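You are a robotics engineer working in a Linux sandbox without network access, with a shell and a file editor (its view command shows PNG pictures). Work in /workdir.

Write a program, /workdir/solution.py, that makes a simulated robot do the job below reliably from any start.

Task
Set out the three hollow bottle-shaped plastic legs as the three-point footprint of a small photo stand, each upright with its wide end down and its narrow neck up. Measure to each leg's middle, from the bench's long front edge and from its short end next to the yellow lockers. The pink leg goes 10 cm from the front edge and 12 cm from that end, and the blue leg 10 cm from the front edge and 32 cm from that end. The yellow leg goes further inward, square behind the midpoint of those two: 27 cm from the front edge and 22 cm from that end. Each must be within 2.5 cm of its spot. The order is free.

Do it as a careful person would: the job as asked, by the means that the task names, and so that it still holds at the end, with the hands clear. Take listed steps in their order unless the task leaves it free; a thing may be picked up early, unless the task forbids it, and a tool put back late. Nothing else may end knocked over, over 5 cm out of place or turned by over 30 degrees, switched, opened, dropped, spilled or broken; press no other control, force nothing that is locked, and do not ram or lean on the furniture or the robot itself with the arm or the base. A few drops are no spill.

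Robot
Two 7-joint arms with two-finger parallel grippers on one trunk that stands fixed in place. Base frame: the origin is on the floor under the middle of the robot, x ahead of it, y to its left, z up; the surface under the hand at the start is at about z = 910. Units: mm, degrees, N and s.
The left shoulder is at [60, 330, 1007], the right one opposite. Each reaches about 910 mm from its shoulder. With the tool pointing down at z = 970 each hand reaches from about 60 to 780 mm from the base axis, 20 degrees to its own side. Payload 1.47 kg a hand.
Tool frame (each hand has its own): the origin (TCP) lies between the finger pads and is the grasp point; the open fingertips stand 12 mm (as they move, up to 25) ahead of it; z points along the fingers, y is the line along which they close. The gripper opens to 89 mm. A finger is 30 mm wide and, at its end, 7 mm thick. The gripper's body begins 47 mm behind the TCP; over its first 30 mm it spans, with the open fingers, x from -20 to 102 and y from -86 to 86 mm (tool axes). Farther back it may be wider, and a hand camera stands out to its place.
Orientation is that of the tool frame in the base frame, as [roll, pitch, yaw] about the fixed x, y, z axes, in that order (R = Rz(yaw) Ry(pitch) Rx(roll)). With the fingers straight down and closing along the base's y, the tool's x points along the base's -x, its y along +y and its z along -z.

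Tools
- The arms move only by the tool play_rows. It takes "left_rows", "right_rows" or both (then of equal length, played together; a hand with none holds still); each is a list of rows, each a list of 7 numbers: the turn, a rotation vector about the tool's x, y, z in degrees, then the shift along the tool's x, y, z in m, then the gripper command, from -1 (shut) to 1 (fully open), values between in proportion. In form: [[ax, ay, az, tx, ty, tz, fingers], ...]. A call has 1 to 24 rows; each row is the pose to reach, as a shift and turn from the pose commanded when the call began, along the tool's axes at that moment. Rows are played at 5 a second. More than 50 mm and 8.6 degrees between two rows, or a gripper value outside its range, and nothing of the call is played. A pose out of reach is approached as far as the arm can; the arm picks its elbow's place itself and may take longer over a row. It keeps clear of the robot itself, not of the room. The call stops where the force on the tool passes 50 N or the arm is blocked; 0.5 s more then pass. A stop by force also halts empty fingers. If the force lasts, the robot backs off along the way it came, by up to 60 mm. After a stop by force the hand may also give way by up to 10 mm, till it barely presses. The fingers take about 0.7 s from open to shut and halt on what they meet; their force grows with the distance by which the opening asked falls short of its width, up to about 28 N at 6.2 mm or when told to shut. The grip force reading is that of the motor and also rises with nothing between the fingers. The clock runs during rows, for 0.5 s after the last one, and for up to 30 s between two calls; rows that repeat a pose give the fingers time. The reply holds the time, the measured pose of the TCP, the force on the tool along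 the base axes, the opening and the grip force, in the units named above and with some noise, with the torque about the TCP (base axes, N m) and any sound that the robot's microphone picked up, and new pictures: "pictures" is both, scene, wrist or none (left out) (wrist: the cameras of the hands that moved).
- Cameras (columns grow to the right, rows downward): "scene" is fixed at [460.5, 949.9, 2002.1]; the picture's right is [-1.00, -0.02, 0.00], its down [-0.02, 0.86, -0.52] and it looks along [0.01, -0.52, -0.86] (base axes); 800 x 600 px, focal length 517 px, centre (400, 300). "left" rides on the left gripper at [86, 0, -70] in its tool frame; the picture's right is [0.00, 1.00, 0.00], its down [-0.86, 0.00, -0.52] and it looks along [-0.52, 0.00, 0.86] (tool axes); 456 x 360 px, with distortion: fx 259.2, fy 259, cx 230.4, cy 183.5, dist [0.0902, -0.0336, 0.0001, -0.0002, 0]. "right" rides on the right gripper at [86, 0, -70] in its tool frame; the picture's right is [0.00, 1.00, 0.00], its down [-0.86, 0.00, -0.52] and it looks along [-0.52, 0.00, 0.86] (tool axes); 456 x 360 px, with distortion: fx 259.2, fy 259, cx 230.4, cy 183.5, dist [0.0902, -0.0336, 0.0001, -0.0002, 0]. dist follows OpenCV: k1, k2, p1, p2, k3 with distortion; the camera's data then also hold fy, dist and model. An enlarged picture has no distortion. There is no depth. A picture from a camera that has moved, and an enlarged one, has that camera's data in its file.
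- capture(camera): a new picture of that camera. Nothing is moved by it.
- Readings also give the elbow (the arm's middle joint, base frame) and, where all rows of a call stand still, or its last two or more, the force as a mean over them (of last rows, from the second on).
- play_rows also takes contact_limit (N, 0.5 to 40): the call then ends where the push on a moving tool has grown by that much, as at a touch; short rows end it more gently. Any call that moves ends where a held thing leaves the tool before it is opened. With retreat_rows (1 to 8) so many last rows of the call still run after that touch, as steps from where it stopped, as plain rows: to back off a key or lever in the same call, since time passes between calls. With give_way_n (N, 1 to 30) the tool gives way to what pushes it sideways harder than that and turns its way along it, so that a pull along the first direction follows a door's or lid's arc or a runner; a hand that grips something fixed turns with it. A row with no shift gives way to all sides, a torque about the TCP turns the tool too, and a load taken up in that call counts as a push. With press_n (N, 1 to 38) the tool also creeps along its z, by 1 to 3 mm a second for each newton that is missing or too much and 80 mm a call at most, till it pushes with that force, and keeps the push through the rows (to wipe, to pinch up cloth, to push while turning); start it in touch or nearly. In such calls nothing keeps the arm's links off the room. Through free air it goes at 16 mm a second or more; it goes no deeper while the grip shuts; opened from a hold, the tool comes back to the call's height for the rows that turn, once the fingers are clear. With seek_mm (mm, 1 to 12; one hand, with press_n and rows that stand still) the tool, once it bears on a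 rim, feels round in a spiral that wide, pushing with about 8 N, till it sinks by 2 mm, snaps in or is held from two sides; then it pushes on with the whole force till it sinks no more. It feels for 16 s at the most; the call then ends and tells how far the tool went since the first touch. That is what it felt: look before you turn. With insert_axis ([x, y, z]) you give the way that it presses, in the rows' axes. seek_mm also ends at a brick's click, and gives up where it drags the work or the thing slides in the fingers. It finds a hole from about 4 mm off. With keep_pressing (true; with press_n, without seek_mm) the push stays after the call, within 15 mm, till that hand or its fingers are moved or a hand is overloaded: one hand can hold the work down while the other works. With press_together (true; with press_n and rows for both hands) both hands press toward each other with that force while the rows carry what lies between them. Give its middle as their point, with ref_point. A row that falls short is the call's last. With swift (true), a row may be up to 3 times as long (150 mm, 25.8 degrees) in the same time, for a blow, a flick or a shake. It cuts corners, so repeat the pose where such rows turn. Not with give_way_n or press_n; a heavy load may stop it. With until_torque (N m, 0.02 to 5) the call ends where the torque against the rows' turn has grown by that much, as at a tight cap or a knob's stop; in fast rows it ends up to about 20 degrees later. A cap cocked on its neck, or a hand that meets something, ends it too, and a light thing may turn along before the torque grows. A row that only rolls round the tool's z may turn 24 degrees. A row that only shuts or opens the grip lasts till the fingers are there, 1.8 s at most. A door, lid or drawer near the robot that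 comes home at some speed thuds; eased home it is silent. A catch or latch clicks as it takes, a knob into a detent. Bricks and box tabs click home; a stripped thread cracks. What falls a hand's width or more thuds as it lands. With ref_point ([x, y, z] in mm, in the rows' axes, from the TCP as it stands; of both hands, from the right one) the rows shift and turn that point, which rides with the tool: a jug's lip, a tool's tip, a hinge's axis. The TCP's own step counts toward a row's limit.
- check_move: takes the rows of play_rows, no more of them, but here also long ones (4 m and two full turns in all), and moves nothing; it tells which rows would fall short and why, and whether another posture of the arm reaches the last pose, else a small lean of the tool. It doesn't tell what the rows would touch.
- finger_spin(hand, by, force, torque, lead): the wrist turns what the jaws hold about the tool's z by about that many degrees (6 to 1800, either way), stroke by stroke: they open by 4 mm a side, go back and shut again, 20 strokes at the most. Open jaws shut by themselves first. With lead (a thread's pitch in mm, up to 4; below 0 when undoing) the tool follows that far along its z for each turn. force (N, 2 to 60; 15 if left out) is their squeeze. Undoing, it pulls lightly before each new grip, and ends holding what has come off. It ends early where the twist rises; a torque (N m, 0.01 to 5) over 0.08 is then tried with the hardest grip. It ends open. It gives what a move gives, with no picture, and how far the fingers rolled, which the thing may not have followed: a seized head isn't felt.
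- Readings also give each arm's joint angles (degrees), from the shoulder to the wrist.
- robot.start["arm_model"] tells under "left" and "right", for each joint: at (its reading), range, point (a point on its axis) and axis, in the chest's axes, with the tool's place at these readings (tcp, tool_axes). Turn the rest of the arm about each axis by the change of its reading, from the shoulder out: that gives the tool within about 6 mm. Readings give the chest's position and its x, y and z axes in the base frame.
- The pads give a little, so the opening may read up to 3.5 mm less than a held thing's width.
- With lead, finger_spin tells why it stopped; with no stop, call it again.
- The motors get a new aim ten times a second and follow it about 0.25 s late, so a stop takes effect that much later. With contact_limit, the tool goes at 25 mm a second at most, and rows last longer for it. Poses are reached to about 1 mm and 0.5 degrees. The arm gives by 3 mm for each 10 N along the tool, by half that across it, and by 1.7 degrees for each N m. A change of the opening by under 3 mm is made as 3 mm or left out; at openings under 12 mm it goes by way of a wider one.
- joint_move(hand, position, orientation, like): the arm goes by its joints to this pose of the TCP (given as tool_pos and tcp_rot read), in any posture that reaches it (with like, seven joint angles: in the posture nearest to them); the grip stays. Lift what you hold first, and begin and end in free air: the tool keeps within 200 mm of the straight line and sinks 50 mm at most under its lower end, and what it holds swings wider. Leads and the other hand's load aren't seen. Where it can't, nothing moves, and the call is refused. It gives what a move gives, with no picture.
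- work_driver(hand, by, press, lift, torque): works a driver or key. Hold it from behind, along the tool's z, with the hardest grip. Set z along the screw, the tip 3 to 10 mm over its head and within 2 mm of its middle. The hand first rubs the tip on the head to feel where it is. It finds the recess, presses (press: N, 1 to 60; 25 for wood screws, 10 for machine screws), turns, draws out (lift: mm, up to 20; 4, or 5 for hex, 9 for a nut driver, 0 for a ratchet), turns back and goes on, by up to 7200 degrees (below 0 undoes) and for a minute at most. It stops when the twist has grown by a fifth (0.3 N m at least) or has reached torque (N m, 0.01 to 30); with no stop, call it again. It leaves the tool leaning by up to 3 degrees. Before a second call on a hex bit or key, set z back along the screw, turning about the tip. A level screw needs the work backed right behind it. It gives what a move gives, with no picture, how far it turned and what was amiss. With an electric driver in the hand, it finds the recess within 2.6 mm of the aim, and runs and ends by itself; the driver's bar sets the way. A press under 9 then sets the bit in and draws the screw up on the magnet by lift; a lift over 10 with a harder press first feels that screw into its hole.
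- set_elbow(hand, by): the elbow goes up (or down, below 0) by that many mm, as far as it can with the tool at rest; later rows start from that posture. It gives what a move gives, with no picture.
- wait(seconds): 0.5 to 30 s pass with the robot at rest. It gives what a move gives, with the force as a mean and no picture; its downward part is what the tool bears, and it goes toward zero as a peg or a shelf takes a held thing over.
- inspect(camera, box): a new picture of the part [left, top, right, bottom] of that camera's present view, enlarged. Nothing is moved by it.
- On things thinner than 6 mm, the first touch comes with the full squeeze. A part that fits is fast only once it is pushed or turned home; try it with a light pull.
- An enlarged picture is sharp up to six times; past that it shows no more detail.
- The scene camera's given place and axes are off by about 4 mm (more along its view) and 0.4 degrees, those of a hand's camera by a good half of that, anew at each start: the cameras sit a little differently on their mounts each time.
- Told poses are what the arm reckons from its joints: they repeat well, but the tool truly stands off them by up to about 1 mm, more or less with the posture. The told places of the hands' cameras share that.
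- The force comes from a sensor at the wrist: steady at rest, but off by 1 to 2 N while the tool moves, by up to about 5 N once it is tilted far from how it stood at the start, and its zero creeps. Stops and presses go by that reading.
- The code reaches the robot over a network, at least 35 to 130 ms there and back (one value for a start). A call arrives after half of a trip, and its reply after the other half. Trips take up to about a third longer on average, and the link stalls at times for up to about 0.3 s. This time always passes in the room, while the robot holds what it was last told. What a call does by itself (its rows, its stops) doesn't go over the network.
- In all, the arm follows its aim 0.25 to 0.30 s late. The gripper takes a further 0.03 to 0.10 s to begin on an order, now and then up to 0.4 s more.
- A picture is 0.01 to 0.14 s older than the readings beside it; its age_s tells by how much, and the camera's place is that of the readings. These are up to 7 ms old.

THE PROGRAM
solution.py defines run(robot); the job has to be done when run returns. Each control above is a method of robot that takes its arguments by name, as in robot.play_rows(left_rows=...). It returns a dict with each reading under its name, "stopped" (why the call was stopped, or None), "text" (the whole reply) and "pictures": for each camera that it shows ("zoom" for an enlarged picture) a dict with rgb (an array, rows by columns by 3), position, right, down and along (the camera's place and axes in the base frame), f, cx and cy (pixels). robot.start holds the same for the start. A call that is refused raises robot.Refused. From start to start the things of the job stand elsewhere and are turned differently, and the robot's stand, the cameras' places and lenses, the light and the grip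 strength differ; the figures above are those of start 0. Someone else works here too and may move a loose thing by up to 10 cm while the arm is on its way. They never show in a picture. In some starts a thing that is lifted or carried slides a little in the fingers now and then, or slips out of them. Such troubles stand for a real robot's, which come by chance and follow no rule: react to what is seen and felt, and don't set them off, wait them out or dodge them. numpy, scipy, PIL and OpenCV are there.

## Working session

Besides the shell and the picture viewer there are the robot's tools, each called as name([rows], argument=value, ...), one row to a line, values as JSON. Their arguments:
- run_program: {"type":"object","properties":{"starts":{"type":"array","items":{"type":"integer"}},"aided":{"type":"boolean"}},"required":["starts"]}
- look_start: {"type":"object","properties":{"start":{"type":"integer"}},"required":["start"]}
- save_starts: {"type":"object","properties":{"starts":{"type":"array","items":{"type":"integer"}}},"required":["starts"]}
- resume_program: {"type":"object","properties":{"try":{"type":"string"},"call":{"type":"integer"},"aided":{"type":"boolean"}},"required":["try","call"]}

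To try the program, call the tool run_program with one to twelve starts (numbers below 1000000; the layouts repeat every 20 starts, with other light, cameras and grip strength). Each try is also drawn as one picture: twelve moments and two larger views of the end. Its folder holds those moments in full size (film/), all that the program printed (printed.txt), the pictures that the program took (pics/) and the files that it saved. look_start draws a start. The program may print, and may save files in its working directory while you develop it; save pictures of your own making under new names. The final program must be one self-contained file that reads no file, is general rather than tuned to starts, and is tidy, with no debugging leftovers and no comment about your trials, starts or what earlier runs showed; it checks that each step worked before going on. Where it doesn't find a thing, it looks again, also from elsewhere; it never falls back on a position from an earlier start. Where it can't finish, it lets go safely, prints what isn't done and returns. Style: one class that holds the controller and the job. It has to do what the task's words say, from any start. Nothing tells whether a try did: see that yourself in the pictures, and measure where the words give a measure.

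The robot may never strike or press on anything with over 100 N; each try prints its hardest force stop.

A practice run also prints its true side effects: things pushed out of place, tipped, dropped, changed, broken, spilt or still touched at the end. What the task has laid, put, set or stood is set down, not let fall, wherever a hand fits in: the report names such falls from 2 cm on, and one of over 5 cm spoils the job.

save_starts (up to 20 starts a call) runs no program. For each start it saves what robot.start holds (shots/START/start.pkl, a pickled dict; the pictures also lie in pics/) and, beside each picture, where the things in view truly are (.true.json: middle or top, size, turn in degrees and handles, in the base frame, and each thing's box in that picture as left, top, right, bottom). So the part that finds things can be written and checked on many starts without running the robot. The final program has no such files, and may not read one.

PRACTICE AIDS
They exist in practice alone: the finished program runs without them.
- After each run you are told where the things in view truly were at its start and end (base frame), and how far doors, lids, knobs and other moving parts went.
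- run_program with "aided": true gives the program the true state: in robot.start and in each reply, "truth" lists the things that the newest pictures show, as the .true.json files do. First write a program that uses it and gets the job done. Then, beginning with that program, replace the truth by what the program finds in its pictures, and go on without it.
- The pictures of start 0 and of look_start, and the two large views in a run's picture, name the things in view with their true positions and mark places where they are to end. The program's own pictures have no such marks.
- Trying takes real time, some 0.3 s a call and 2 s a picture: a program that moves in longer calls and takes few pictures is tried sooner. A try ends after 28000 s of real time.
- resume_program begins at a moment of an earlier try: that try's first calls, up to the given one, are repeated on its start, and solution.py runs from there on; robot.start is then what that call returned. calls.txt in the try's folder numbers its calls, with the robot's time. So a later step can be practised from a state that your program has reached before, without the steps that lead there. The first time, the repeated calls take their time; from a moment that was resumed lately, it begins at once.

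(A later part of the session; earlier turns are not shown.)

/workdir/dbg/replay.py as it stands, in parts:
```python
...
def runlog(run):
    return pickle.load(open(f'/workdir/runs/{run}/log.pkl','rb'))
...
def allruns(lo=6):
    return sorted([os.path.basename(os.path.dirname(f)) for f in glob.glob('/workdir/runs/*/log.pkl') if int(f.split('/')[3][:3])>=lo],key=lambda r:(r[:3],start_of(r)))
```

View /workdir/dbg/z.png

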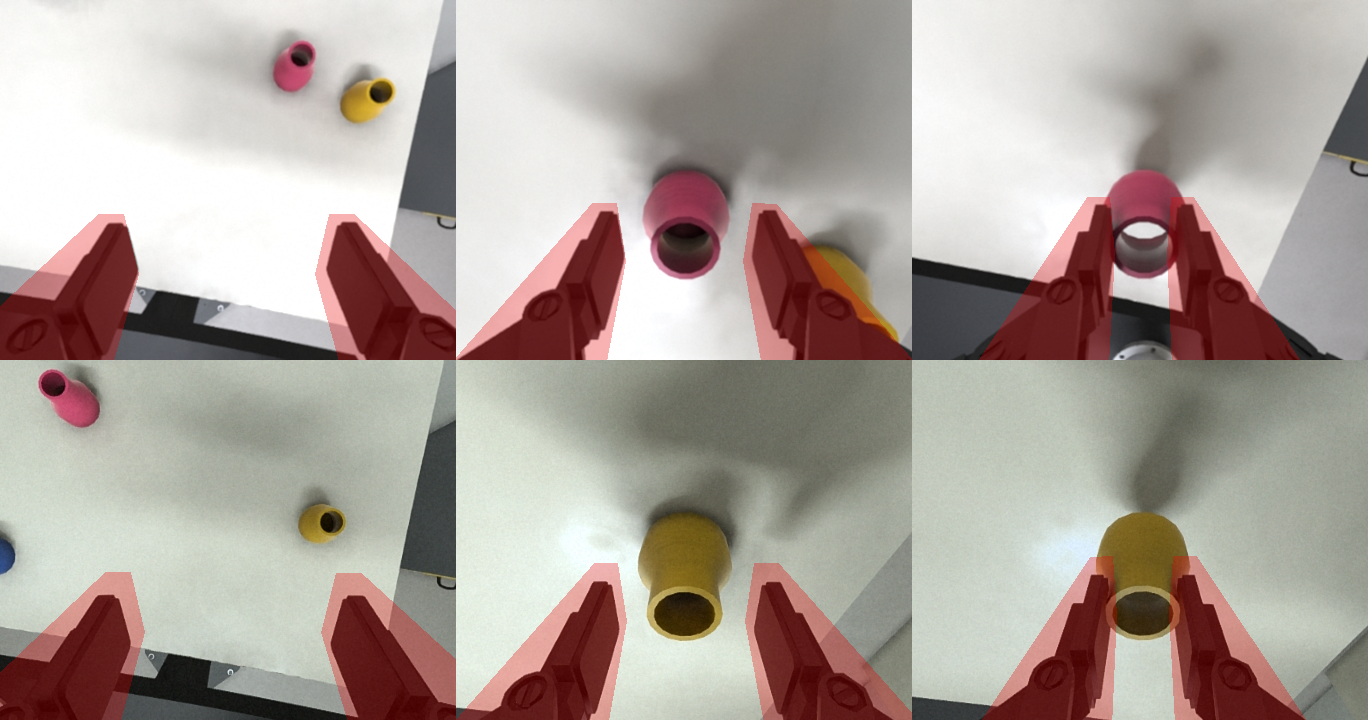

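run_program(starts=[6,9,13,14,15,16,17,18,19])

```text
start 6: the program ran to its end; ended at 95 s after 84 calls; force stops 0; side effects: none; picture: runs/008_start6/film.png
truly, at the start (base frame, mm): pink pipe reducer middle [578.0, -216.0, 935.0], turned 17.0 degrees; packing bench top top [580.0, 250.0, 910.0], turned 90.0 degrees; blue pipe reducer middle [401.0, 238.0, 935.0], turned -147.0 degrees; yellow pipe reducer middle [456.0, -181.0, 935.0], turned -165.0 degrees; tape dispenser middle [700.0, 180.0, 946.0], turned -110.0 degrees
truly, at the end (base frame, mm): pink pipe reducer middle [379.0, -229.0, 935.0], turned 17.0 degrees; packing bench top top [580.0, 250.0, 910.0], turned 90.0 degrees; blue pipe reducer middle [379.0, -27.0, 935.0], turned -178.0 degrees; yellow pipe reducer middle [549.0, -128.0, 935.0], turned -166.0 degrees; marker pen middle [400.0, 500.0, 919.0], turned 90.0 degrees; kit cabinet rook drawer middle [737.0, 414.0, 1171.0], slid to 0.0 (shut 0.0, open 156.0); dispatch box middle [710.0, 550.0, 1276.0], turned 90.0 degrees; green model house middle [675.0, 526.0, 1022.0], turned 97.0 degrees; kit cabinet reducer drawer middle [737.0, 414.0, 1093.0], slid to 0.0 (shut 0.0, open 156.0); kit cabinet box drawer middle [737.0, 550.0, 1093.0], slid to 0.0 (shut 0.0, open 156.0); kit cabinet axle bearing drawer middle [737.0, 414.0, 1015.0], slid to 0.0 (shut 0.0, open 156.0); kit cabinet house drawer middle [737.0, 550.0, 1015.0], slid to 0.0 (shut 0.0, open 156.0); packing list middle [450.0, 700.0, 910.0], its own corners [[561.0, 635.0, 910.0], [548.0, 783.0, 910.0], [339.0, 765.0, 911.0], [352.0, 617.0, 911.0]], 100% lying open; kit cabinet cap drawer middle [737.0, 414.0, 937.0], slid to 0.0 (shut 0.0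, open 156.0)
truly, parts that move: kit cabinet rook drawer slides from 0 (shut) to 156 (open) mm: 0 at the start, 0 to 0 on the way, 0 at the end; kit cabinet reducer drawer slides from 0 (shut) to 156 (open) mm: 0 at the start, 0 to 0 on the way, 0 at the end; kit cabinet axle bearing drawer slides from 0 (shut) to 156 (open) mm: 0 at the start, 0 to 0 on the way, 0 at the end; kit cabinet cap drawer slides from 0 (shut) to 156 (open) mm: 0 at the start, 0 to 0 on the way, 0 at the end; kit cabinet box drawer slides from 0 (shut) to 156 (open) mm: 0 at the start, 0 to 0 on the way, 0 at the end; kit cabinet house drawer slides from 0 (shut) to 156 (open) mm: 0 at the start, 0 to 0 on the way, 0 at the end
Setback: the yellow leg is not between the fingers.
Done: the pink leg stands 101 mm from the front edge and 120 mm from the end.
Done: the blue leg stands 99 mm from the front edge and 321 mm from the end.
Done: the yellow leg stands 270 mm from the front edge and 220 mm from the end.

start 9: the program ran to its end; ended at 89 s after 71 calls; force stops 0; side effects: none; picture: runs/008_start9/film.png
truly, at the start (base frame, mm): pink pipe reducer middle [628.0, 148.0, 935.0], turned -107.0 degrees; packing bench top top [630.0, 300.0, 910.0], turned 90.0 degrees; blue pipe reducer middle [420.0, 222.0, 935.0], turned 83.0 degrees; yellow pipe reducer middle [536.0, -183.0, 935.0], turned -132.0 degrees; marker pen middle [450.0, 550.0, 919.0], turned 90.0 degrees; packing list middle [500.0, 750.0, 910.0], its own corners [[611.0, 686.0, 910.0], [598.0, 833.0, 910.0], [389.0, 815.0, 911.0], [402.0, 667.0, 911.0]], 100% lying open; dispatch box middle [760.0, 600.0, 1276.0], turned 90.0 degrees; kit cabinet box drawer middle [787.0, 600.0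, 1093.0], slid to 0.0 (shut 0.0, open 156.0); kit cabinet rook drawer middle [787.0, 464.0, 1171.0], slid to 0.0 (shut 0.0, open 156.0)
truly, at the end (base frame, mm): pink pipe reducer middle [430.0, -179.0, 935.0], turned -122.0 degrees; packing bench top top [630.0, 300.0, 910.0], turned 90.0 degrees; blue pipe reducer middle [426.0, 20.0, 935.0], turned 36.0 degrees; yellow pipe reducer middle [598.0, -80.0, 935.0], turned -133.0 degrees; marker pen middle [450.0, 550.0, 919.0], turned 90.0 degrees; kit cabinet rook drawer middle [787.0, 464.0, 1171.0], slid to 0.0 (shut 0.0, open 156.0); kit cabinet reducer drawer middle [787.0, 464.0, 1093.0], slid to 0.0 (shut 0.0, open 156.0); dispatch box middle [760.0, 600.0, 1276.0], turned 90.0 degrees; kit cabinet axle bearing drawer middle [787.0, 464.0, 1015.0], slid to 0.0 (shut 0.0, open 156.0)
truly, parts that move: kit cabinet box drawer slides from 0 (shut) to 156 (open) mm: 0 at the start, 0 to 0 on the way, 0 at the end; kit cabinet rook drawer slides from 0 (shut) to 156 (open) mm: 0 at the start, 0 to 0 on the way, 0 at the end; kit cabinet reducer drawer slides from 0 (shut) to 156 (open) mm: 0 at the start, 0 to 0 on the way, 0 at the end; kit cabinet axle bearing drawer slides from 0 (shut) to 156 (open) mm: 0 at the start, 0 to 0 on the way, 0 at the end; second left locker bank door turns from 0 (shut) to 105 (open) degrees: 0 at the start, 0 to 0 on the way, 0 at the end; kit cabinet cap drawer slides from 0 (shut) to 156 (open) mm: 0 at the start, 0 to 0 on the way, 0 at the end
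Done: the pink leg stands 99 mm from the front edge and 121 mm from the end.
Done: the blue leg stands 96 mm from the front edge and 321 mm from the end.
Done: the yellow leg stands 270 mm from the front edge and 219 mm from the end.

start 13: the program ran to its end; ended at 86 s after 71 calls; force stops 0; side effects: none; picture: runs/008_start13/film.png
truly, at the start (base frame, mm): pink pipe reducer middle [638.0, -139.0, 935.0], turned -173.0 degrees; packing bench top top [680.0, 300.0, 910.0], turned 90.0 degrees; blue pipe reducer middle [630.0, 150.0, 935.0], turned -41.0 degrees; yellow pipe reducer middle [561.0, 11.0, 935.0], turned 95.0 degrees
truly, at the end (base frame, mm): pink pipe reducer middle [480.0, -176.0, 935.0], turned -173.0 degrees; packing bench top top [680.0, 300.0, 910.0], turned 90.0 degrees; blue pipe reducer middle [482.0, 24.0, 935.0], turned -56.0 degrees; yellow pipe reducer middle [651.0, -78.0, 935.0], turned 95.0 degrees; marker pen middle [500.0, 550.0, 919.0], turned 90.0 degrees
truly, parts that move: second left locker bank door turns from 0 (shut) to 105 (open) degrees: 0 at the start, 0 to 0 on the way, 0 at the end; kit cabinet axle bearing drawer slides from 0 (shut) to 156 (open) mm: 0 at the start, 0 to 0 on the way, 0 at the end; kit cabinet reducer drawer slides from 0 (shut) to 156 (open) mm: 0 at the start, 0 to 0 on the way, 0 at the end; kit cabinet cap drawer slides from 0 (shut) to 156 (open) mm: 0 at the start, 0 to 0 on the way, 0 at the end; kit cabinet rook drawer slides from 0 (shut) to 156 (open) mm: 0 at the start, 0 to 0 on the way, 0 at the end
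Done: the pink leg stands 101 mm from the front edge and 123 mm from the end.
Done: the blue leg stands 102 mm from the front edge and 322 mm from the end.
Done: the yellow leg stands 271 mm from the front edge and 221 mm from the end.

start 14: the program ran to its end; ended at 92 s after 71 calls; force stops 0; side effects: none; picture: runs/008_start14/film.png
truly, at the start (base frame, mm): pink pipe reducer middle [703.0, 6.0, 935.0], turned 115.0 degrees; packing bench top top [680.0, 300.0, 910.0], turned 90.0 degrees; blue pipe reducer middle [528.0, 149.0, 935.0], turned -5.0 degrees; yellow pipe reducer middle [606.0, 113.0, 935.0], turned 162.0 degrees
truly, at the end (base frame, mm): pink pipe reducer middle [481.0, -176.0, 935.0], turned 99.0 degrees; packing bench top top [680.0, 300.0, 910.0], turned 90.0 degrees; blue pipe reducer middle [483.0, 22.0, 935.0], turned -20.0 degrees; yellow pipe reducer middle [648.0, -77.0, 935.0], turned 148.0 degrees; marker pen middle [500.0, 550.0, 919.0], turned 90.0 degrees
truly, parts that move: kit cabinet axle bearing drawer slides from 0 (shut) to 156 (open) mm: 0 at the start, 0 to 0 on the way, 0 at the end; kit cabinet reducer drawer slides from 0 (shut) to 156 (open) mm: 0 at the start, 0 to 0 on the way, 0 at the end; kit cabinet cap drawer slides from 0 (shut) to 156 (open) mm: 0 at the start, 0 to 0 on the way, 0 at the end
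Done: the pink leg stands 101 mm from the front edge and 123 mm from the end.
Done: the blue leg stands 103 mm from the front edge and 321 mm from the end.
Done: the yellow leg stands 269 mm from the front edge and 222 mm from the end.

start 15: the program ran to its end; ended at 105 s after 84 calls; force stops 0; side effects: none; picture: runs/008_start15/film.png
truly, at the start (base frame, mm): pink pipe reducer middle [550.0, 122.0, 935.0], turned 138.0 degrees; packing bench top top [630.0, 300.0, 910.0], turned 90.0 degrees; blue pipe reducer middle [440.0, 381.0, 935.0], turned -95.0 degrees; yellow pipe reducer middle [715.0, -75.0, 935.0], turned -60.0 degrees
truly, at the end (base frame, mm): pink pipe reducer middle [433.0, -180.0, 935.0], turned 123.0 degrees; packing bench top top [630.0, 300.0, 910.0], turned 90.0 degrees; blue pipe reducer middle [431.0, 19.0, 935.0], turned -154.0 degrees; yellow pipe reducer middle [602.0, -81.0, 935.0], turned -45.0 degrees; marker pen middle [450.0, 550.0, 919.0], turned 90.0 degrees; kit cabinet rook drawer middle [787.0, 464.0, 1171.0], slid to 0.0 (shut 0.0, open 156.0); kit cabinet reducer drawer middle [787.0, 464.0, 1093.0], slid to 0.0 (shut 0.0, open 156.0); dispatch box middle [760.0, 600.0, 1276.0], turned 90.0 degrees; kit cabinet axle bearing drawer middle [787.0, 464.0, 1015.0], slid to 0.0 (shut 0.0, open 156.0)
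truly, parts that move: kit cabinet rook drawer slides from 0 (shut) to 156 (open) mm: 0 at the start, 0 to 0 on the way, 0 at the end; kit cabinet reducer drawer slides from 0 (shut) to 156 (open) mm: 0 at the start, 0 to 0 on the way, 0 at the end; kit cabinet axle bearing drawer slides from 0 (shut) to 156 (open) mm: 0 at the start, 0 to 0 on the way, 0 at the end; second left locker bank door turns from 0 (shut) to 105 (open) degrees: 0 at the start, 0 to 0 on the way, 0 at the end; kit cabinet cap drawer slides from 0 (shut) to 156 (open) mm: 0 at the start, 0 to 0 on the way, 0 at the end; kit cabinet house drawer slides from 0 (shut) to 156 (open) mm: 0 at the start, 0 to 0 on the way, 0 at the end; kit cabinet box drawer slides from 0 (shut) to 156 (open) mm: 0 at the start, 0 to 0 on the way, 0 at the end; kit cabinet tyre drawer slides from 0 (shut) to 156 (open) mm: 0 at the start, 0 to 0 on the way, 0 at the end
Setback: the pink leg is not between the fingers.
Done: the pink leg stands 102 mm from the front edge and 119 mm from the end.
Done: the blue leg stands 99 mm from the front edge and 317 mm from the end.
Done: the yellow leg stands 269 mm from the front edge and 218 mm from the end.

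start 16: the program ran to its end; ended at 109 s after 86 calls; force stops 0; side effects: none; picture: runs/008_start16/film.png
truly, at the start (base frame, mm): pink pipe reducer middle [792.0, -115.0, 935.0], turned -63.0 degrees; packing bench top top [630.0, 250.0, 910.0], turned 90.0 degrees; blue pipe reducer middle [619.0, 275.0, 935.0], turned -25.0 degrees; yellow pipe reducer middle [505.0, 57.0, 935.0], turned -33.0 degrees
truly, at the end (base frame, mm): pink pipe reducer middle [431.0, -231.0, 935.0], turned -64.0 degrees; packing bench top top [630.0, 250.0, 910.0], turned 90.0 degrees; blue pipe reducer middle [430.0, -32.0, 935.0], turned -70.0 degrees; yellow pipe reducer middle [601.0, -131.0, 935.0], turned -49.0 degrees; marker pen middle [450.0, 500.0, 919.0], turned 90.0 degrees; kit cabinet rook drawer middle [787.0, 414.0, 1171.0], slid to 0.0 (shut 0.0, open 156.0); green model house middle [725.0, 526.0, 1022.0], turned 97.0 degrees; dispatch box middle [760.0, 550.0, 1276.0], turned 90.0 degrees; kit cabinet reducer drawer middle [787.0, 414.0, 1093.0], slid to 0.0 (shut 0.0, open 156.0); kit cabinet pawn drawer middle [787.0, 550.0, 1171.0], slid to 0.0 (shut 0.0, open 156.0); packing list middle [500.0, 700.0, 910.0], its own corners [[611.0, 635.0, 910.0], [598.0, 783.0, 910.0], [389.0, 765.0, 911.0], [402.0, 617.0, 911.0]], 100% lying open; kit cabinet box drawer middle [787.0, 550.0, 1093.0], slid to 0.0 (shut 0.0, open 156.0); kit cabinet axle bearing drawer middle [787.0, 414.0, 1015.0], slid to 0.0 (shut 0.0, open 156.0)
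truly, parts that move: kit cabinet rook drawer slides from 0 (shut) to 156 (open) mm: 0 at the start, 0 to 0 on the way, 0 at the end; kit cabinet reducer drawer slides from 0 (shut) to 156 (open) mm: 0 at the start, 0 to 0 on the way, 0 at the end; kit cabinet pawn drawer slides from 0 (shut) to 156 (open) mm: 0 at the start, 0 to 0 on the way, 0 at the end; kit cabinet box drawer slides from 0 (shut) to 156 (open) mm: 0 at the start, 0 to 0 on the way, 0 at the end; kit cabinet axle bearing drawer slides from 0 (shut) to 156 (open) mm: 0 at the start, 0 to 0 on the way, 0 at the end; kit cabinet cap drawer slides from 0 (shut) to 156 (open) mm: 0 at the start, 0 to 0 on the way, 0 at the end; kit cabinet house drawer slides from 0 (shut) to 156 (open) mm: 0 at the start, 0 to 0 on the way, 0 at the end; kit cabinet tyre drawer slides from 0 (shut) to 156 (open) mm: 0 at the start, 0 to 0 on the way, 0 at the end
Setback: the yellow leg is not between the fingers.
Done: the pink leg stands 100 mm from the front edge and 118 mm from the end.
Done: the blue leg stands 99 mm from the front edge and 318 mm from the end.
Done: the yellow leg stands 271 mm from the front edge and 218 mm from the end.

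start 17: the program ran to its end; ended at 101 s after 87 calls; force stops 0; side effects: none; picture: runs/008_start17/film.png
truly, at the start (base frame, mm): pink pipe reducer middle [721.0, 83.0, 935.0], turned 149.0 degrees; packing bench top top [630.0, 300.0, 910.0], turned 90.0 degrees; blue pipe reducer middle [472.0, 423.0, 935.0], turned -36.0 degrees; yellow pipe reducer middle [624.0, -204.0, 935.0], turned 150.0 degrees
truly, at the end (base frame, mm): pink pipe reducer middle [430.0, -181.0, 935.0], turned 150.0 degrees; packing bench top top [630.0, 300.0, 910.0], turned 90.0 degrees; blue pipe reducer middle [429.0, 20.0, 935.0], turned -36.0 degrees; yellow pipe reducer middle [601.0, -80.0, 935.0], turned 151.0 degrees; marker pen middle [450.0, 550.0, 919.0], turned 90.0 degrees; kit cabinet rook drawer middle [787.0, 464.0, 1171.0], slid to 0.0 (shut 0.0, open 156.0); kit cabinet reducer drawer middle [787.0, 464.0, 1093.0], slid to 0.0 (shut 0.0, open 156.0); dispatch box middle [760.0, 600.0, 1276.0], turned 90.0 degrees; kit cabinet axle bearing drawer middle [787.0, 464.0, 1015.0], slid to 0.0 (shut 0.0, open 156.0); kit cabinet pawn drawer middle [787.0, 600.0, 1171.0], slid to 0.0 (shut 0.0, open 156.0)
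truly, parts that move: kit cabinet rook drawer slides from 0 (shut) to 156 (open) mm: 0 at the start, 0 to 0 on the way, 0 at the end; kit cabinet reducer drawer slides from 0 (shut) to 156 (open) mm: 0 at the start, 0 to 0 on the way, 0 at the end; kit cabinet axle bearing drawer slides from 0 (shut) to 156 (open) mm: 0 at the start, 0 to 0 on the way, 0 at the end; kit cabinet pawn drawer slides from 0 (shut) to 156 (open) mm: 0 at the start, 0 to 0 on the way, 0 at the end; second left locker bank door turns from 0 (shut) to 105 (open) degrees: 0 at the start, 0 to 0 on the way, 0 at the end; kit cabinet cap drawer slides from 0 (shut) to 156 (open) mm: 0 at the start, 0 to 0 on the way, 0 at the end; kit cabinet house drawer slides from 0 (shut) to 156 (open) mm: 0 at the start, 0 to 0 on the way, 0 at the end; kit cabinet box drawer slides from 0 (shut) to 156 (open) mm: 0 at the start, 0 to 0 on the way, 0 at the end
Setback: the yellow leg is not between the fingers.
Done: the pink leg stands 100 mm from the front edge and 119 mm from the end.
Done: the blue leg stands 98 mm from the front edge and 320 mm from the end.
Done: the yellow leg stands 272 mm from the front edge and 220 mm from the end.

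start 18: the program ran to its end; ended at 87 s after 71 calls; force stops 0; side effects: none; picture: runs/008_start18/film.png
truly, at the start (base frame, mm): pink pipe reducer middle [746.0, -101.0, 935.0], turned -54.0 degrees; packing bench top top [680.0, 300.0, 910.0], turned 90.0 degrees; blue pipe reducer middle [635.0, 166.0, 935.0], turned -108.0 degrees; yellow pipe reducer middle [535.0, 118.0, 935.0], turned -146.0 degrees
truly, at the end (base frame, mm): pink pipe reducer middle [479.0, -181.0, 935.0], turned -53.0 degrees; packing bench top top [680.0, 300.0, 910.0], turned 90.0 degrees; blue pipe reducer middle [479.0, 20.0, 935.0], turned -123.0 degrees; yellow pipe reducer middle [646.0, -79.0, 935.0], turned -161.0 degrees; marker pen middle [500.0, 550.0, 919.0], turned 90.0 degrees
truly, parts that move: kit cabinet axle bearing drawer slides from 0 (shut) to 156 (open) mm: 0 at the start, 0 to 0 on the way, 0 at the end; kit cabinet reducer drawer slides from 0 (shut) to 156 (open) mm: 0 at the start, 0 to 0 on the way, 0 at the end; kit cabinet cap drawer slides from 0 (shut) to 156 (open) mm: 0 at the start, 0 to 0 on the way, 0 at the end; kit cabinet rook drawer slides from 0 (shut) to 156 (open) mm: 0 at the start, 0 to 0 on the way, 0 at the end
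Done: the pink leg stands 100 mm from the front edge and 119 mm from the end.
Done: the blue leg stands 101 mm from the front edge and 322 mm from the end.
Done: the yellow leg stands 270 mm from the front edge and 221 mm from the end.

start 19: the program ran to its end; ended at 91 s after 73 calls; force stops 0; side effects: none; picture: runs/008_start19/film.png
truly, at the start (base frame, mm): pink pipe reducer middle [434.0, 275.0, 935.0], turned -73.0 degrees; packing bench top top [630.0, 350.0, 910.0], turned 90.0 degrees; blue pipe reducer middle [481.0, 455.0, 935.0], turned -104.0 degrees; yellow pipe reducer middle [420.0, -221.0, 935.0], turned -49.0 degrees; marker pen middle [450.0, 600.0, 919.0], turned 90.0 degrees; tape dispenser middle [750.0, 280.0, 946.0], turned -110.0 degrees
truly, at the end (base frame, mm): pink pipe reducer middle [427.0, -128.0, 935.0], turned -104.0 degrees; packing bench top top [630.0, 350.0, 910.0], turned 90.0 degrees; blue pipe reducer middle [428.0, 72.0, 935.0], turned 166.0 degrees; yellow pipe reducer middle [600.0, -26.0, 935.0], turned -33.0 degrees; marker pen middle [450.0, 600.0, 919.0], turned 90.0 degrees; kit cabinet rook drawer middle [787.0, 514.0, 1171.0], slid to 0.0 (shut 0.0, open 156.0); kit cabinet reducer drawer middle [787.0, 514.0, 1093.0], slid to 0.0 (shut 0.0, open 156.0)
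truly, parts that move: kit cabinet rook drawer slides from 0 (shut) to 156 (open) mm: 0 at the start, 0 to 0 on the way, 0 at the end; kit cabinet reducer drawer slides from 0 (shut) to 156 (open) mm: 0 at the start, 0 to 0 on the way, 0 at the end; second left locker bank door turns from 0 (shut) to 105 (open) degrees: 0 at the start, 0 to 0 on the way, 0 at the end; kit cabinet axle bearing drawer slides from 0 (shut) to 156 (open) mm: 0 at the start, 0 to 0 on the way, 0 at the end; kit cabinet cap drawer slides from 0 (shut) to 156 (open) mm: 0 at the start, 0 to 0 on the way, 0 at the end; kit cabinet house drawer slides from 0 (shut) to 156 (open) mm: 0 at the start, 0 to 0 on the way, 0 at the end; kit cabinet box drawer slides from 0 (shut) to 156 (open) mm: 0 at the start, 0 to 0 on the way, 0 at the end; kit cabinet tyre drawer slides from 0 (shut) to 156 (open) mm: 0 at the start, 0 to 0 on the way, 0 at the end
Done: the pink leg stands 96 mm from the front edge and 122 mm from the end.
Done: the blue leg stands 96 mm from the front edge and 322 mm from the end.
Done: the yellow leg stands 269 mm from the front edge and 223 mm from the end.
```

```bash
cd /workdir && cat > dbg/summ.py <<'E'
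import sys,re,glob; sys.path.insert(0,'/workdir/dbg')
from replay import *
pre=sys.argv[1]
for run in [r for r in allruns() if r.startswith(pre)]:
    n=open(f'/workdir/runs/{run}/notes.txt').read(); p=open(f'/workdir/runs/{run}/printed.txt').read()
    touch=[round(float(x)-8,1) for x in re.findall(r'feel_down (-?[\d.]+)',n)]
    plans=re.findall(r'plan (\w+) (\w+) pick \[(.*?)\] release \[(.*?)\]',n)
    log,_=runlog(run)
    heard=[(i,r['text'].split('heard:')[1].split('\n')[0]) for i,(_,_,r) in enumerate(log) if 'heard:' in r.get('text','')]
    print(run,touch,[l[9:] for l in p.split('\n') if l.startswith('Setback')],heard)
E
python dbg/summ.py 00
```

```text
006_start1 [0.1, 0.4, 0.4] ['the blue leg slipped out of the fingers.'] []
006_start2 [-0.1, 0.6, -0.6] [] []
006_start3 [0.1, 3.5, -0.6] ['the yellow leg is not between the fingers.'] []
006_start4 [-0.4, -0.9, -0.6] [] []
007_start5 [-0.1, 0.1, 0.2] [] []
007_start6 [-0.1, -1.0] [] []
007_start7 [6.2, -0.2, -0.1] [] []
007_start8 [0.3, 0.7, 0.6] [] []
007_start9 [0.2, -0.3] ['the blue leg slipped out of the fingers.', 'the blue leg is no longer in sight.'] [(41, ' thud')]
007_start10 [-0.3, 0.9, -0.1] [] []
007_start11 [0.7, 0.0, 0.2] [] []
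007_start12 [0.4, -0.7, 0.7] [] []
008_start6 [0.2, 0.7, -0.1] ['the yellow leg is not between the fingers.'] []
008_start9 [-0.2, 0.0, 0.1] [] []
008_start13 [0.3, 0.5, 0.3] [] []
008_start14 [0.3, -0.5, 1.0] [] []
008_start15 [0.8, 0.2, -0.3] ['the pink leg is not between the fingers.'] []
008_start16 [-0.3, 0.8, 0.7] ['the yellow leg is not between the fingers.'] []
008_start17 [0.5, 8.4, 0.9] ['the yellow leg is not between the fingers.'] []
008_start18 [-0.1, -0.7, -0.1] [] []
008_start19 [-0.1, 0.0, 0.1] [] []
```

run_program(starts=[1,21,22,23,24,25,29,30])

```text
start 1: the program ran to its end; ended at 123 s after 103 calls; force stops 0; side effects: none; picture: runs/009_start1/film.png
truly, at the start (base frame, mm): pink pipe reducer middle [608.0, 15.0, 935.0], turned 21.0 degrees; packing bench top top [630.0, 300.0, 910.0], turned 90.0 degrees; blue pipe reducer middle [486.0, 128.0, 935.0], turned -79.0 degrees; yellow pipe reducer middle [631.0, -254.0, 935.0], turned -166.0 degrees
truly, at the end (base frame, mm): pink pipe reducer middle [432.0, -178.0, 935.0], turned 27.0 degrees; packing bench top top [630.0, 300.0, 910.0], turned 90.0 degrees; blue pipe reducer middle [430.0, 21.0, 935.0], turned -79.0 degrees; yellow pipe reducer middle [600.0, -80.0, 935.0], turned -166.0 degrees; marker pen middle [450.0, 550.0, 919.0], turned 90.0 degrees; kit cabinet rook drawer middle [787.0, 464.0, 1171.0], slid to 0.0 (shut 0.0, open 156.0); kit cabinet reducer drawer middle [787.0, 464.0, 1093.0], slid to 0.0 (shut 0.0, open 156.0); dispatch box middle [760.0, 600.0, 1276.0], turned 90.0 degrees; kit cabinet axle bearing drawer middle [787.0, 464.0, 1015.0], slid to 0.0 (shut 0.0, open 156.0); kit cabinet pawn drawer middle [787.0, 600.0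, 1171.0], slid to 0.0 (shut 0.0, open 156.0)
truly, parts that move: kit cabinet rook drawer slides from 0 (shut) to 156 (open) mm: 0 at the start, 0 to 0 on the way, 0 at the end; kit cabinet reducer drawer slides from 0 (shut) to 156 (open) mm: 0 at the start, 0 to 0 on the way, 0 at the end; kit cabinet axle bearing drawer slides from 0 (shut) to 156 (open) mm: 0 at the start, 0 to 0 on the way, 0 at the end; kit cabinet pawn drawer slides from 0 (shut) to 156 (open) mm: 0 at the start, 0 to 0 on the way, 0 at the end; second left locker bank door turns from 0 (shut) to 105 (open) degrees: 0 at the start, 0 to 0 on the way, 0 at the end
Setback: the pink leg slipped out of the fingers.
Setback: the pink leg slipped out of the fingers.
Done: the pink leg stands 101 mm from the front edge and 121 mm from the end.
Done: the blue leg stands 99 mm from the front edge and 321 mm from the end.
Done: the yellow leg stands 270 mm from the front edge and 219 mm from the end.

start 21: the program ran to its end; ended at 101 s after 84 calls; force stops 0; side effects: none; picture: runs/009_start21/film.png
truly, at the start (base frame, mm): pink pipe reducer middle [608.0, 15.0, 935.0], turned 21.0 degrees; packing bench top top [630.0, 300.0, 910.0], turned 90.0 degrees; blue pipe reducer middle [486.0, 128.0, 935.0], turned -79.0 degrees; yellow pipe reducer middle [631.0, -254.0, 935.0], turned -166.0 degrees
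truly, at the end (base frame, mm): pink pipe reducer middle [432.0, -176.0, 935.0], turned 21.0 degrees; packing bench top top [630.0, 300.0, 910.0], turned 90.0 degrees; blue pipe reducer middle [429.0, 21.0, 935.0], turned -94.0 degrees; yellow pipe reducer middle [602.0, -76.0, 935.0], turned -166.0 degrees; marker pen middle [450.0, 550.0, 919.0], turned 90.0 degrees; kit cabinet rook drawer middle [787.0, 464.0, 1171.0], slid to 0.0 (shut 0.0, open 156.0); kit cabinet reducer drawer middle [787.0, 464.0, 1093.0], slid to 0.0 (shut 0.0, open 156.0); dispatch box middle [760.0, 600.0, 1276.0], turned 90.0 degrees; kit cabinet axle bearing drawer middle [787.0, 464.0, 1015.0], slid to 0.0 (shut 0.0, open 156.0)
truly, parts that move: kit cabinet rook drawer slides from 0 (shut) to 156 (open) mm: 0 at the start, 0 to 0 on the way, 0 at the end; kit cabinet reducer drawer slides from 0 (shut) to 156 (open) mm: 0 at the start, 0 to 0 on the way, 0 at the end; kit cabinet axle bearing drawer slides from 0 (shut) to 156 (open) mm: 0 at the start, 0 to 0 on the way, 0 at the end; second left locker bank door turns from 0 (shut) to 105 (open) degrees: 0 at the start, 0 to 0 on the way, 0 at the end; kit cabinet cap drawer slides from 0 (shut) to 156 (open) mm: 0 at the start, 0 to 0 on the way, 0 at the end
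Setback: the blue leg is not between the fingers.
Done: the pink leg stands 101 mm from the front edge and 124 mm from the end.
Done: the blue leg stands 98 mm from the front edge and 319 mm from the end.
Done: the yellow leg stands 270 mm from the front edge and 222 mm from the end.

start 22: the program ran to its end; ended at 86 s after 74 calls; force stops 0; side effects: none; picture: runs/009_start22/film.png
truly, at the start (base frame, mm): pink pipe reducer middle [587.0, -158.0, 935.0], turned -123.0 degrees; packing bench top top [630.0, 300.0, 910.0], turned 90.0 degrees; blue pipe reducer middle [481.0, 384.0, 935.0], turned 30.0 degrees; yellow pipe reducer middle [523.0, 135.0, 935.0], turned -98.0 degrees
truly, at the end (base frame, mm): pink pipe reducer middle [431.0, -180.0, 935.0], turned -124.0 degrees; packing bench top top [630.0, 300.0, 910.0], turned 90.0 degrees; blue pipe reducer middle [430.0, 19.0, 935.0], turned 0.0 degrees; yellow pipe reducer middle [606.0, -75.0, 935.0], turned -112.0 degrees; marker pen middle [450.0, 550.0, 919.0], turned 90.0 degrees; kit cabinet reducer drawer middle [787.0, 464.0, 1093.0], slid to 0.0 (shut 0.0, open 156.0); dispatch box middle [760.0, 600.0, 1276.0], turned 90.0 degrees; kit cabinet axle bearing drawer middle [787.0, 464.0, 1015.0], slid to 0.0 (shut 0.0, open 156.0)
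truly, parts that move: kit cabinet reducer drawer slides from 0 (shut) to 156 (open) mm: 0 at the start, 0 to 0 on the way, 0 at the end; kit cabinet axle bearing drawer slides from 0 (shut) to 156 (open) mm: 0 at the start, 0 to 0 on the way, 0 at the end; second left locker bank door turns from 0 (shut) to 105 (open) degrees: 0 at the start, 0 to 0 on the way, 0 at the end; kit cabinet cap drawer slides from 0 (shut) to 156 (open) mm: 0 at the start, 0 to 0 on the way, 0 at the end; kit cabinet house drawer slides from 0 (shut) to 156 (open) mm: 0 at the start, 0 to 0 on the way, 0 at the end; kit cabinet tyre drawer slides from 0 (shut) to 156 (open) mm: 0 at the start, 0 to 0 on the way, 0 at the end
Done: the pink leg stands 100 mm from the front edge and 119 mm from the end.
Done: the blue leg stands 99 mm from the front edge and 320 mm from the end.
Done: the yellow leg stands 277 mm from the front edge and 225 mm from the end.

start 23: the program ran to its end; ended at 133 s after 107 calls; force stops 0; side effects: none; picture: runs/009_start23/film.png
truly, at the start (base frame, mm): pink pipe reducer middle [573.0, -47.0, 935.0], turned 132.0 degrees; packing bench top top [630.0, 300.0, 910.0], turned 90.0 degrees; blue pipe reducer middle [572.0, 411.0, 935.0], turned 94.0 degrees; yellow pipe reducer middle [489.0, 117.0, 935.0], turned -116.0 degrees; marker pen middle [450.0, 550.0, 919.0], turned 90.0 degrees
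truly, at the end (base frame, mm): pink pipe reducer middle [437.0, -172.0, 935.0], turned 132.0 degrees; packing bench top top [630.0, 300.0, 910.0], turned 90.0 degrees; blue pipe reducer middle [437.0, 26.0, 935.0], turned -177.0 degrees; yellow pipe reducer middle [606.0, -74.0, 935.0], turned -128.0 degrees; marker pen middle [450.0, 550.0, 919.0], turned 90.0 degrees; kit cabinet rook drawer middle [787.0, 464.0, 1171.0], slid to 0.0 (shut 0.0, open 156.0); kit cabinet reducer drawer middle [787.0, 464.0, 1093.0], slid to 0.0 (shut 0.0, open 156.0); green model house middle [725.0, 576.0, 1022.0], turned 97.0 degrees; dispatch box middle [760.0, 600.0, 1276.0], turned 90.0 degrees; teal project box middle [764.0, 583.0, 1088.0], turned 82.0 degrees; kit cabinet axle bearing drawer middle [787.0, 464.0, 1015.0], slid to 0.0 (shut 0.0, open 156.0); kit cabinet pawn drawer middle [787.0, 600.0, 1171.0], slid to 0.0 (shut 0.0, open 156.0)
truly, parts that move: kit cabinet rook drawer slides from 0 (shut) to 156 (open) mm: 0 at the start, 0 to 0 on the way, 0 at the end; kit cabinet reducer drawer slides from 0 (shut) to 156 (open) mm: 0 at the start, 0 to 0 on the way, 0 at the end; kit cabinet axle bearing drawer slides from 0 (shut) to 156 (open) mm: 0 at the start, 0 to 0 on the way, 0 at the end; kit cabinet pawn drawer slides from 0 (shut) to 156 (open) mm: 0 at the start, 0 to 0 on the way, 0 at the end; second left locker bank door turns from 0 (shut) to 105 (open) degrees: 0 at the start, 0 to 0 on the way, 0 at the end; kit cabinet cap drawer slides from 0 (shut) to 156 (open) mm: 0 at the start, 0 to 0 on the way, 0 at the end; kit cabinet house drawer slides from 0 (shut) to 156 (open) mm: 0 at the start, 0 to 0 on the way, 0 at the end; kit cabinet box drawer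 slides from 0 (shut) to 156 (open) mm: 0 at the start, 0 to 0 on the way, 0 at the end
Setback: the yellow leg slipped out of the fingers.
Setback: the fingers did not close on the yellow leg.
Done: the pink leg stands 104 mm from the front edge and 125 mm from the end.
Done: the blue leg stands 103 mm from the front edge and 318 mm from the end.
Done: the yellow leg stands 268 mm from the front edge and 221 mm from the end.

start 24: the program ran to its end; ended at 109 s after 92 calls; force stops 0; side effects: none; picture: runs/009_start24/film.png
truly, at the start (base frame, mm): pink pipe reducer middle [653.0, -176.0, 935.0], turned -14.0 degrees; packing bench top top [630.0, 250.0, 910.0], turned 90.0 degrees; blue pipe reducer middle [578.0, 329.0, 935.0], turned -68.0 degrees; yellow pipe reducer middle [627.0, -272.0, 935.0], turned 137.0 degrees
truly, at the end (base frame, mm): pink pipe reducer middle [428.0, -227.0, 935.0], turned -6.0 degrees; packing bench top top [630.0, 250.0, 910.0], turned 90.0 degrees; blue pipe reducer middle [428.0, -28.0, 935.0], turned 7.0 degrees; yellow pipe reducer middle [600.0, -128.0, 935.0], turned 136.0 degrees; marker pen middle [450.0, 500.0, 919.0], turned 90.0 degrees; kit cabinet rook drawer middle [787.0, 414.0, 1171.0], slid to 0.0 (shut 0.0, open 156.0); green model house middle [725.0, 526.0, 1022.0], turned 97.0 degrees; dispatch box middle [760.0, 550.0, 1276.0], turned 90.0 degrees; kit cabinet reducer drawer middle [787.0, 414.0, 1093.0], slid to 0.0 (shut 0.0, open 156.0); packing list middle [500.0, 700.0, 910.0], its own corners [[611.0, 636.0, 910.0], [598.0, 783.0, 910.0], [389.0, 765.0, 911.0], [402.0, 617.0, 911.0]], 100% lying open; kit cabinet box drawer middle [787.0, 550.0, 1093.0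], slid to 0.0 (shut 0.0, open 156.0); kit cabinet axle bearing drawer middle [787.0, 414.0, 1015.0], slid to 0.0 (shut 0.0, open 156.0)
truly, parts that move: kit cabinet rook drawer slides from 0 (shut) to 156 (open) mm: 0 at the start, 0 to 0 on the way, 0 at the end; kit cabinet reducer drawer slides from 0 (shut) to 156 (open) mm: 0 at the start, 0 to 0 on the way, 0 at the end; kit cabinet box drawer slides from 0 (shut) to 156 (open) mm: 0 at the start, 0 to 0 on the way, 0 at the end; kit cabinet axle bearing drawer slides from 0 (shut) to 156 (open) mm: 0 at the start, 0 to 0 on the way, 0 at the end; kit cabinet cap drawer slides from 0 (shut) to 156 (open) mm: 0 at the start, 0 to 0 on the way, 0 at the end; kit cabinet house drawer slides from 0 (shut) to 156 (open) mm: 0 at the start, 0 to 0 on the way, 0 at the end; kit cabinet tyre drawer slides from 0 (shut) to 156 (open) mm: 0 at the start, 0 to 0 on the way, 0 at the end; kit cabinet sample drawer slides from 0 (shut) to 156 (open) mm: 0 at the start, 0 to 0 on the way, 0 at the end
Done: the pink leg stands 98 mm from the front edge and 122 mm from the end.
Done: the blue leg stands 97 mm from the front edge and 323 mm from the end.
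Done: the yellow leg stands 271 mm from the front edge and 222 mm from the end.

start 25: the program ran to its end; ended at 135 s after 116 calls; force stops 0; side effects: none; picture: runs/009_start25/film.png
truly, at the start (base frame, mm): pink pipe reducer middle [709.0, -26.0, 935.0], turned 50.0 degrees; packing bench top top [680.0, 300.0, 910.0], turned 90.0 degrees; blue pipe reducer middle [531.0, 290.0, 935.0], turned -132.0 degrees; yellow pipe reducer middle [664.0, -255.0, 935.0], turned -41.0 degrees
truly, at the end (base frame, mm): pink pipe reducer middle [480.0, -179.0, 935.0], turned 50.0 degrees; packing bench top top [680.0, 300.0, 910.0], turned 90.0 degrees; blue pipe reducer middle [477.0, 23.0, 935.0], turned -150.0 degrees; yellow pipe reducer middle [649.0, -78.0, 935.0], turned -45.0 degrees; marker pen middle [500.0, 550.0, 919.0], turned 90.0 degrees
truly, parts that move: kit cabinet axle bearing drawer slides from 0 (shut) to 156 (open) mm: 0 at the start, 0 to 0 on the way, 0 at the end; kit cabinet reducer drawer slides from 0 (shut) to 156 (open) mm: 0 at the start, 0 to 0 on the way, 0 at the end; kit cabinet cap drawer slides from 0 (shut) to 156 (open) mm: 0 at the start, 0 to 0 on the way, 0 at the end; kit cabinet rook drawer slides from 0 (shut) to 156 (open) mm: 0 at the start, 0 to 0 on the way, 0 at the end; kit cabinet house drawer slides from 0 (shut) to 156 (open) mm: 0 at the start, 0 to 0 on the way, 0 at the end; kit cabinet box drawer slides from 0 (shut) to 156 (open) mm: 0 at the start, 0 to 0 on the way, 0 at the end; kit cabinet tyre drawer slides from 0 (shut) to 156 (open) mm: 0 at the start, 0 to 0 on the way, 0 at the end
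Setback: the blue leg is not between the fingers.
Setback: the blue leg slipped out of the fingers.
Setback: the blue leg slipped out of the fingers.
Done: the pink leg stands 101 mm from the front edge and 120 mm from the end.
Done: the blue leg stands 97 mm from the front edge and 322 mm from the end.
Done: the yellow leg stands 270 mm from the front edge and 221 mm from the end.

start 29: the program ran to its end; ended at 88 s after 71 calls; force stops 0; side effects: none; picture: runs/009_start29/film.png
truly, at the start (base frame, mm): pink pipe reducer middle [628.0, 148.0, 935.0], turned -107.0 degrees; packing bench top top [630.0, 300.0, 910.0], turned 90.0 degrees; blue pipe reducer middle [420.0, 222.0, 935.0], turned 83.0 degrees; yellow pipe reducer middle [536.0, -183.0, 935.0], turned -132.0 degrees
truly, at the end (base frame, mm): pink pipe reducer middle [428.0, -178.0, 935.0], turned -137.0 degrees; packing bench top top [630.0, 300.0, 910.0], turned 90.0 degrees; blue pipe reducer middle [430.0, 22.0, 935.0], turned 69.0 degrees; yellow pipe reducer middle [599.0, -78.0, 935.0], turned -132.0 degrees; marker pen middle [450.0, 550.0, 919.0], turned 90.0 degrees; kit cabinet rook drawer middle [787.0, 464.0, 1171.0], slid to 0.0 (shut 0.0, open 156.0); kit cabinet reducer drawer middle [787.0, 464.0, 1093.0], slid to 0.0 (shut 0.0, open 156.0); dispatch box middle [760.0, 600.0, 1276.0], turned 90.0 degrees; kit cabinet axle bearing drawer middle [787.0, 464.0, 1015.0], slid to 0.0 (shut 0.0, open 156.0); kit cabinet pawn drawer middle [787.0, 600.0, 1171.0], slid to 0.0 (shut 0.0, open 156.0)
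truly, parts that move: kit cabinet rook drawer slides from 0 (shut) to 156 (open) mm: 0 at the start, 0 to 0 on the way, 0 at the end; kit cabinet reducer drawer slides from 0 (shut) to 156 (open) mm: 0 at the start, 0 to 0 on the way, 0 at the end; kit cabinet axle bearing drawer slides from 0 (shut) to 156 (open) mm: 0 at the start, 0 to 0 on the way, 0 at the end; kit cabinet pawn drawer slides from 0 (shut) to 156 (open) mm: 0 at the start, 0 to 0 on the way, 0 at the end; second left locker bank door turns from 0 (shut) to 105 (open) degrees: 0 at the start, 0 to 0 on the way, 0 at the end; kit cabinet cap drawer slides from 0 (shut) to 156 (open) mm: 0 at the start, 0 to 0 on the way, 0 at the end
Done: the pink leg stands 98 mm from the front edge and 121 mm from the end.
Done: the blue leg stands 99 mm from the front edge and 319 mm from the end.
Done: the yellow leg stands 268 mm from the front edge and 219 mm from the end.

start 30: the program ran to its end; ended at 88 s after 71 calls; force stops 0; side effects: none; picture: runs/009_start30/film.png
truly, at the start (base frame, mm): pink pipe reducer middle [618.0, 38.0, 935.0], turned -67.0 degrees; packing bench top top [580.0, 300.0, 910.0], turned 90.0 degrees; blue pipe reducer middle [576.0, 324.0, 935.0], turned 34.0 degrees; yellow pipe reducer middle [517.0, 22.0, 935.0], turned -81.0 degrees; tape dispenser middle [700.0, 230.0, 946.0], turned -110.0 degrees
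truly, at the end (base frame, mm): pink pipe reducer middle [381.0, -176.0, 935.0], turned -67.0 degrees; packing bench top top [580.0, 300.0, 910.0], turned 90.0 degrees; blue pipe reducer middle [377.0, 26.0, 935.0], turned 3.0 degrees; yellow pipe reducer middle [551.0, -75.0, 935.0], turned -81.0 degrees; marker pen middle [400.0, 550.0, 919.0], turned 90.0 degrees; kit cabinet rook drawer middle [737.0, 464.0, 1171.0], slid to 0.0 (shut 0.0, open 156.0); kit cabinet reducer drawer middle [737.0, 464.0, 1093.0], slid to 0.0 (shut 0.0, open 156.0); dispatch box middle [710.0, 600.0, 1276.0], turned 90.0 degrees; kit cabinet axle bearing drawer middle [737.0, 464.0, 1015.0], slid to 0.0 (shut 0.0, open 156.0); kit cabinet box drawer middle [737.0, 600.0, 1093.0], slid to 0.0 (shut 0.0, open 156.0); kit cabinet cap drawer middle [737.0, 464.0, 937.0], slid to 0.0 (shut 0.0, open 156.0); kit cabinet house drawer middle [737.0, 600.0, 1015.0], slid to 0.0 (shut 0.0, open 156.0); tape dispenser middle [700.0, 230.0, 946.0], turned -110.0 degrees
truly, parts that move: kit cabinet rook drawer slides from 0 (shut) to 156 (open) mm: 0 at the start, 0 to 0 on the way, 0 at the end; kit cabinet reducer drawer slides from 0 (shut) to 156 (open) mm: 0 at the start, 0 to 0 on the way, 0 at the end; kit cabinet axle bearing drawer slides from 0 (shut) to 156 (open) mm: 0 at the start, 0 to 0 on the way, 0 at the end; kit cabinet cap drawer slides from 0 (shut) to 156 (open) mm: 0 at the start, 0 to 0 on the way, 0 at the end; kit cabinet box drawer slides from 0 (shut) to 156 (open) mm: 0 at the start, 0 to 0 on the way, 0 at the end; kit cabinet house drawer slides from 0 (shut) to 156 (open) mm: 0 at the start, 0 to 0 on the way, 0 at the end; second left locker bank door turns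 from 0 (shut) to 105 (open) degrees: 0 at the start, 0 to 0 on the way, 0 at the end; kit cabinet tyre drawer slides from 0 (shut) to 156 (open) mm: 0 at the start, 0 to 0 on the way, 0 at the end
Done: the pink leg stands 101 mm from the front edge and 123 mm from the end.
Done: the blue leg stands 97 mm from the front edge and 320 mm from the end.
Done: the yellow leg stands 267 mm from the front edge and 221 mm from the end.
```

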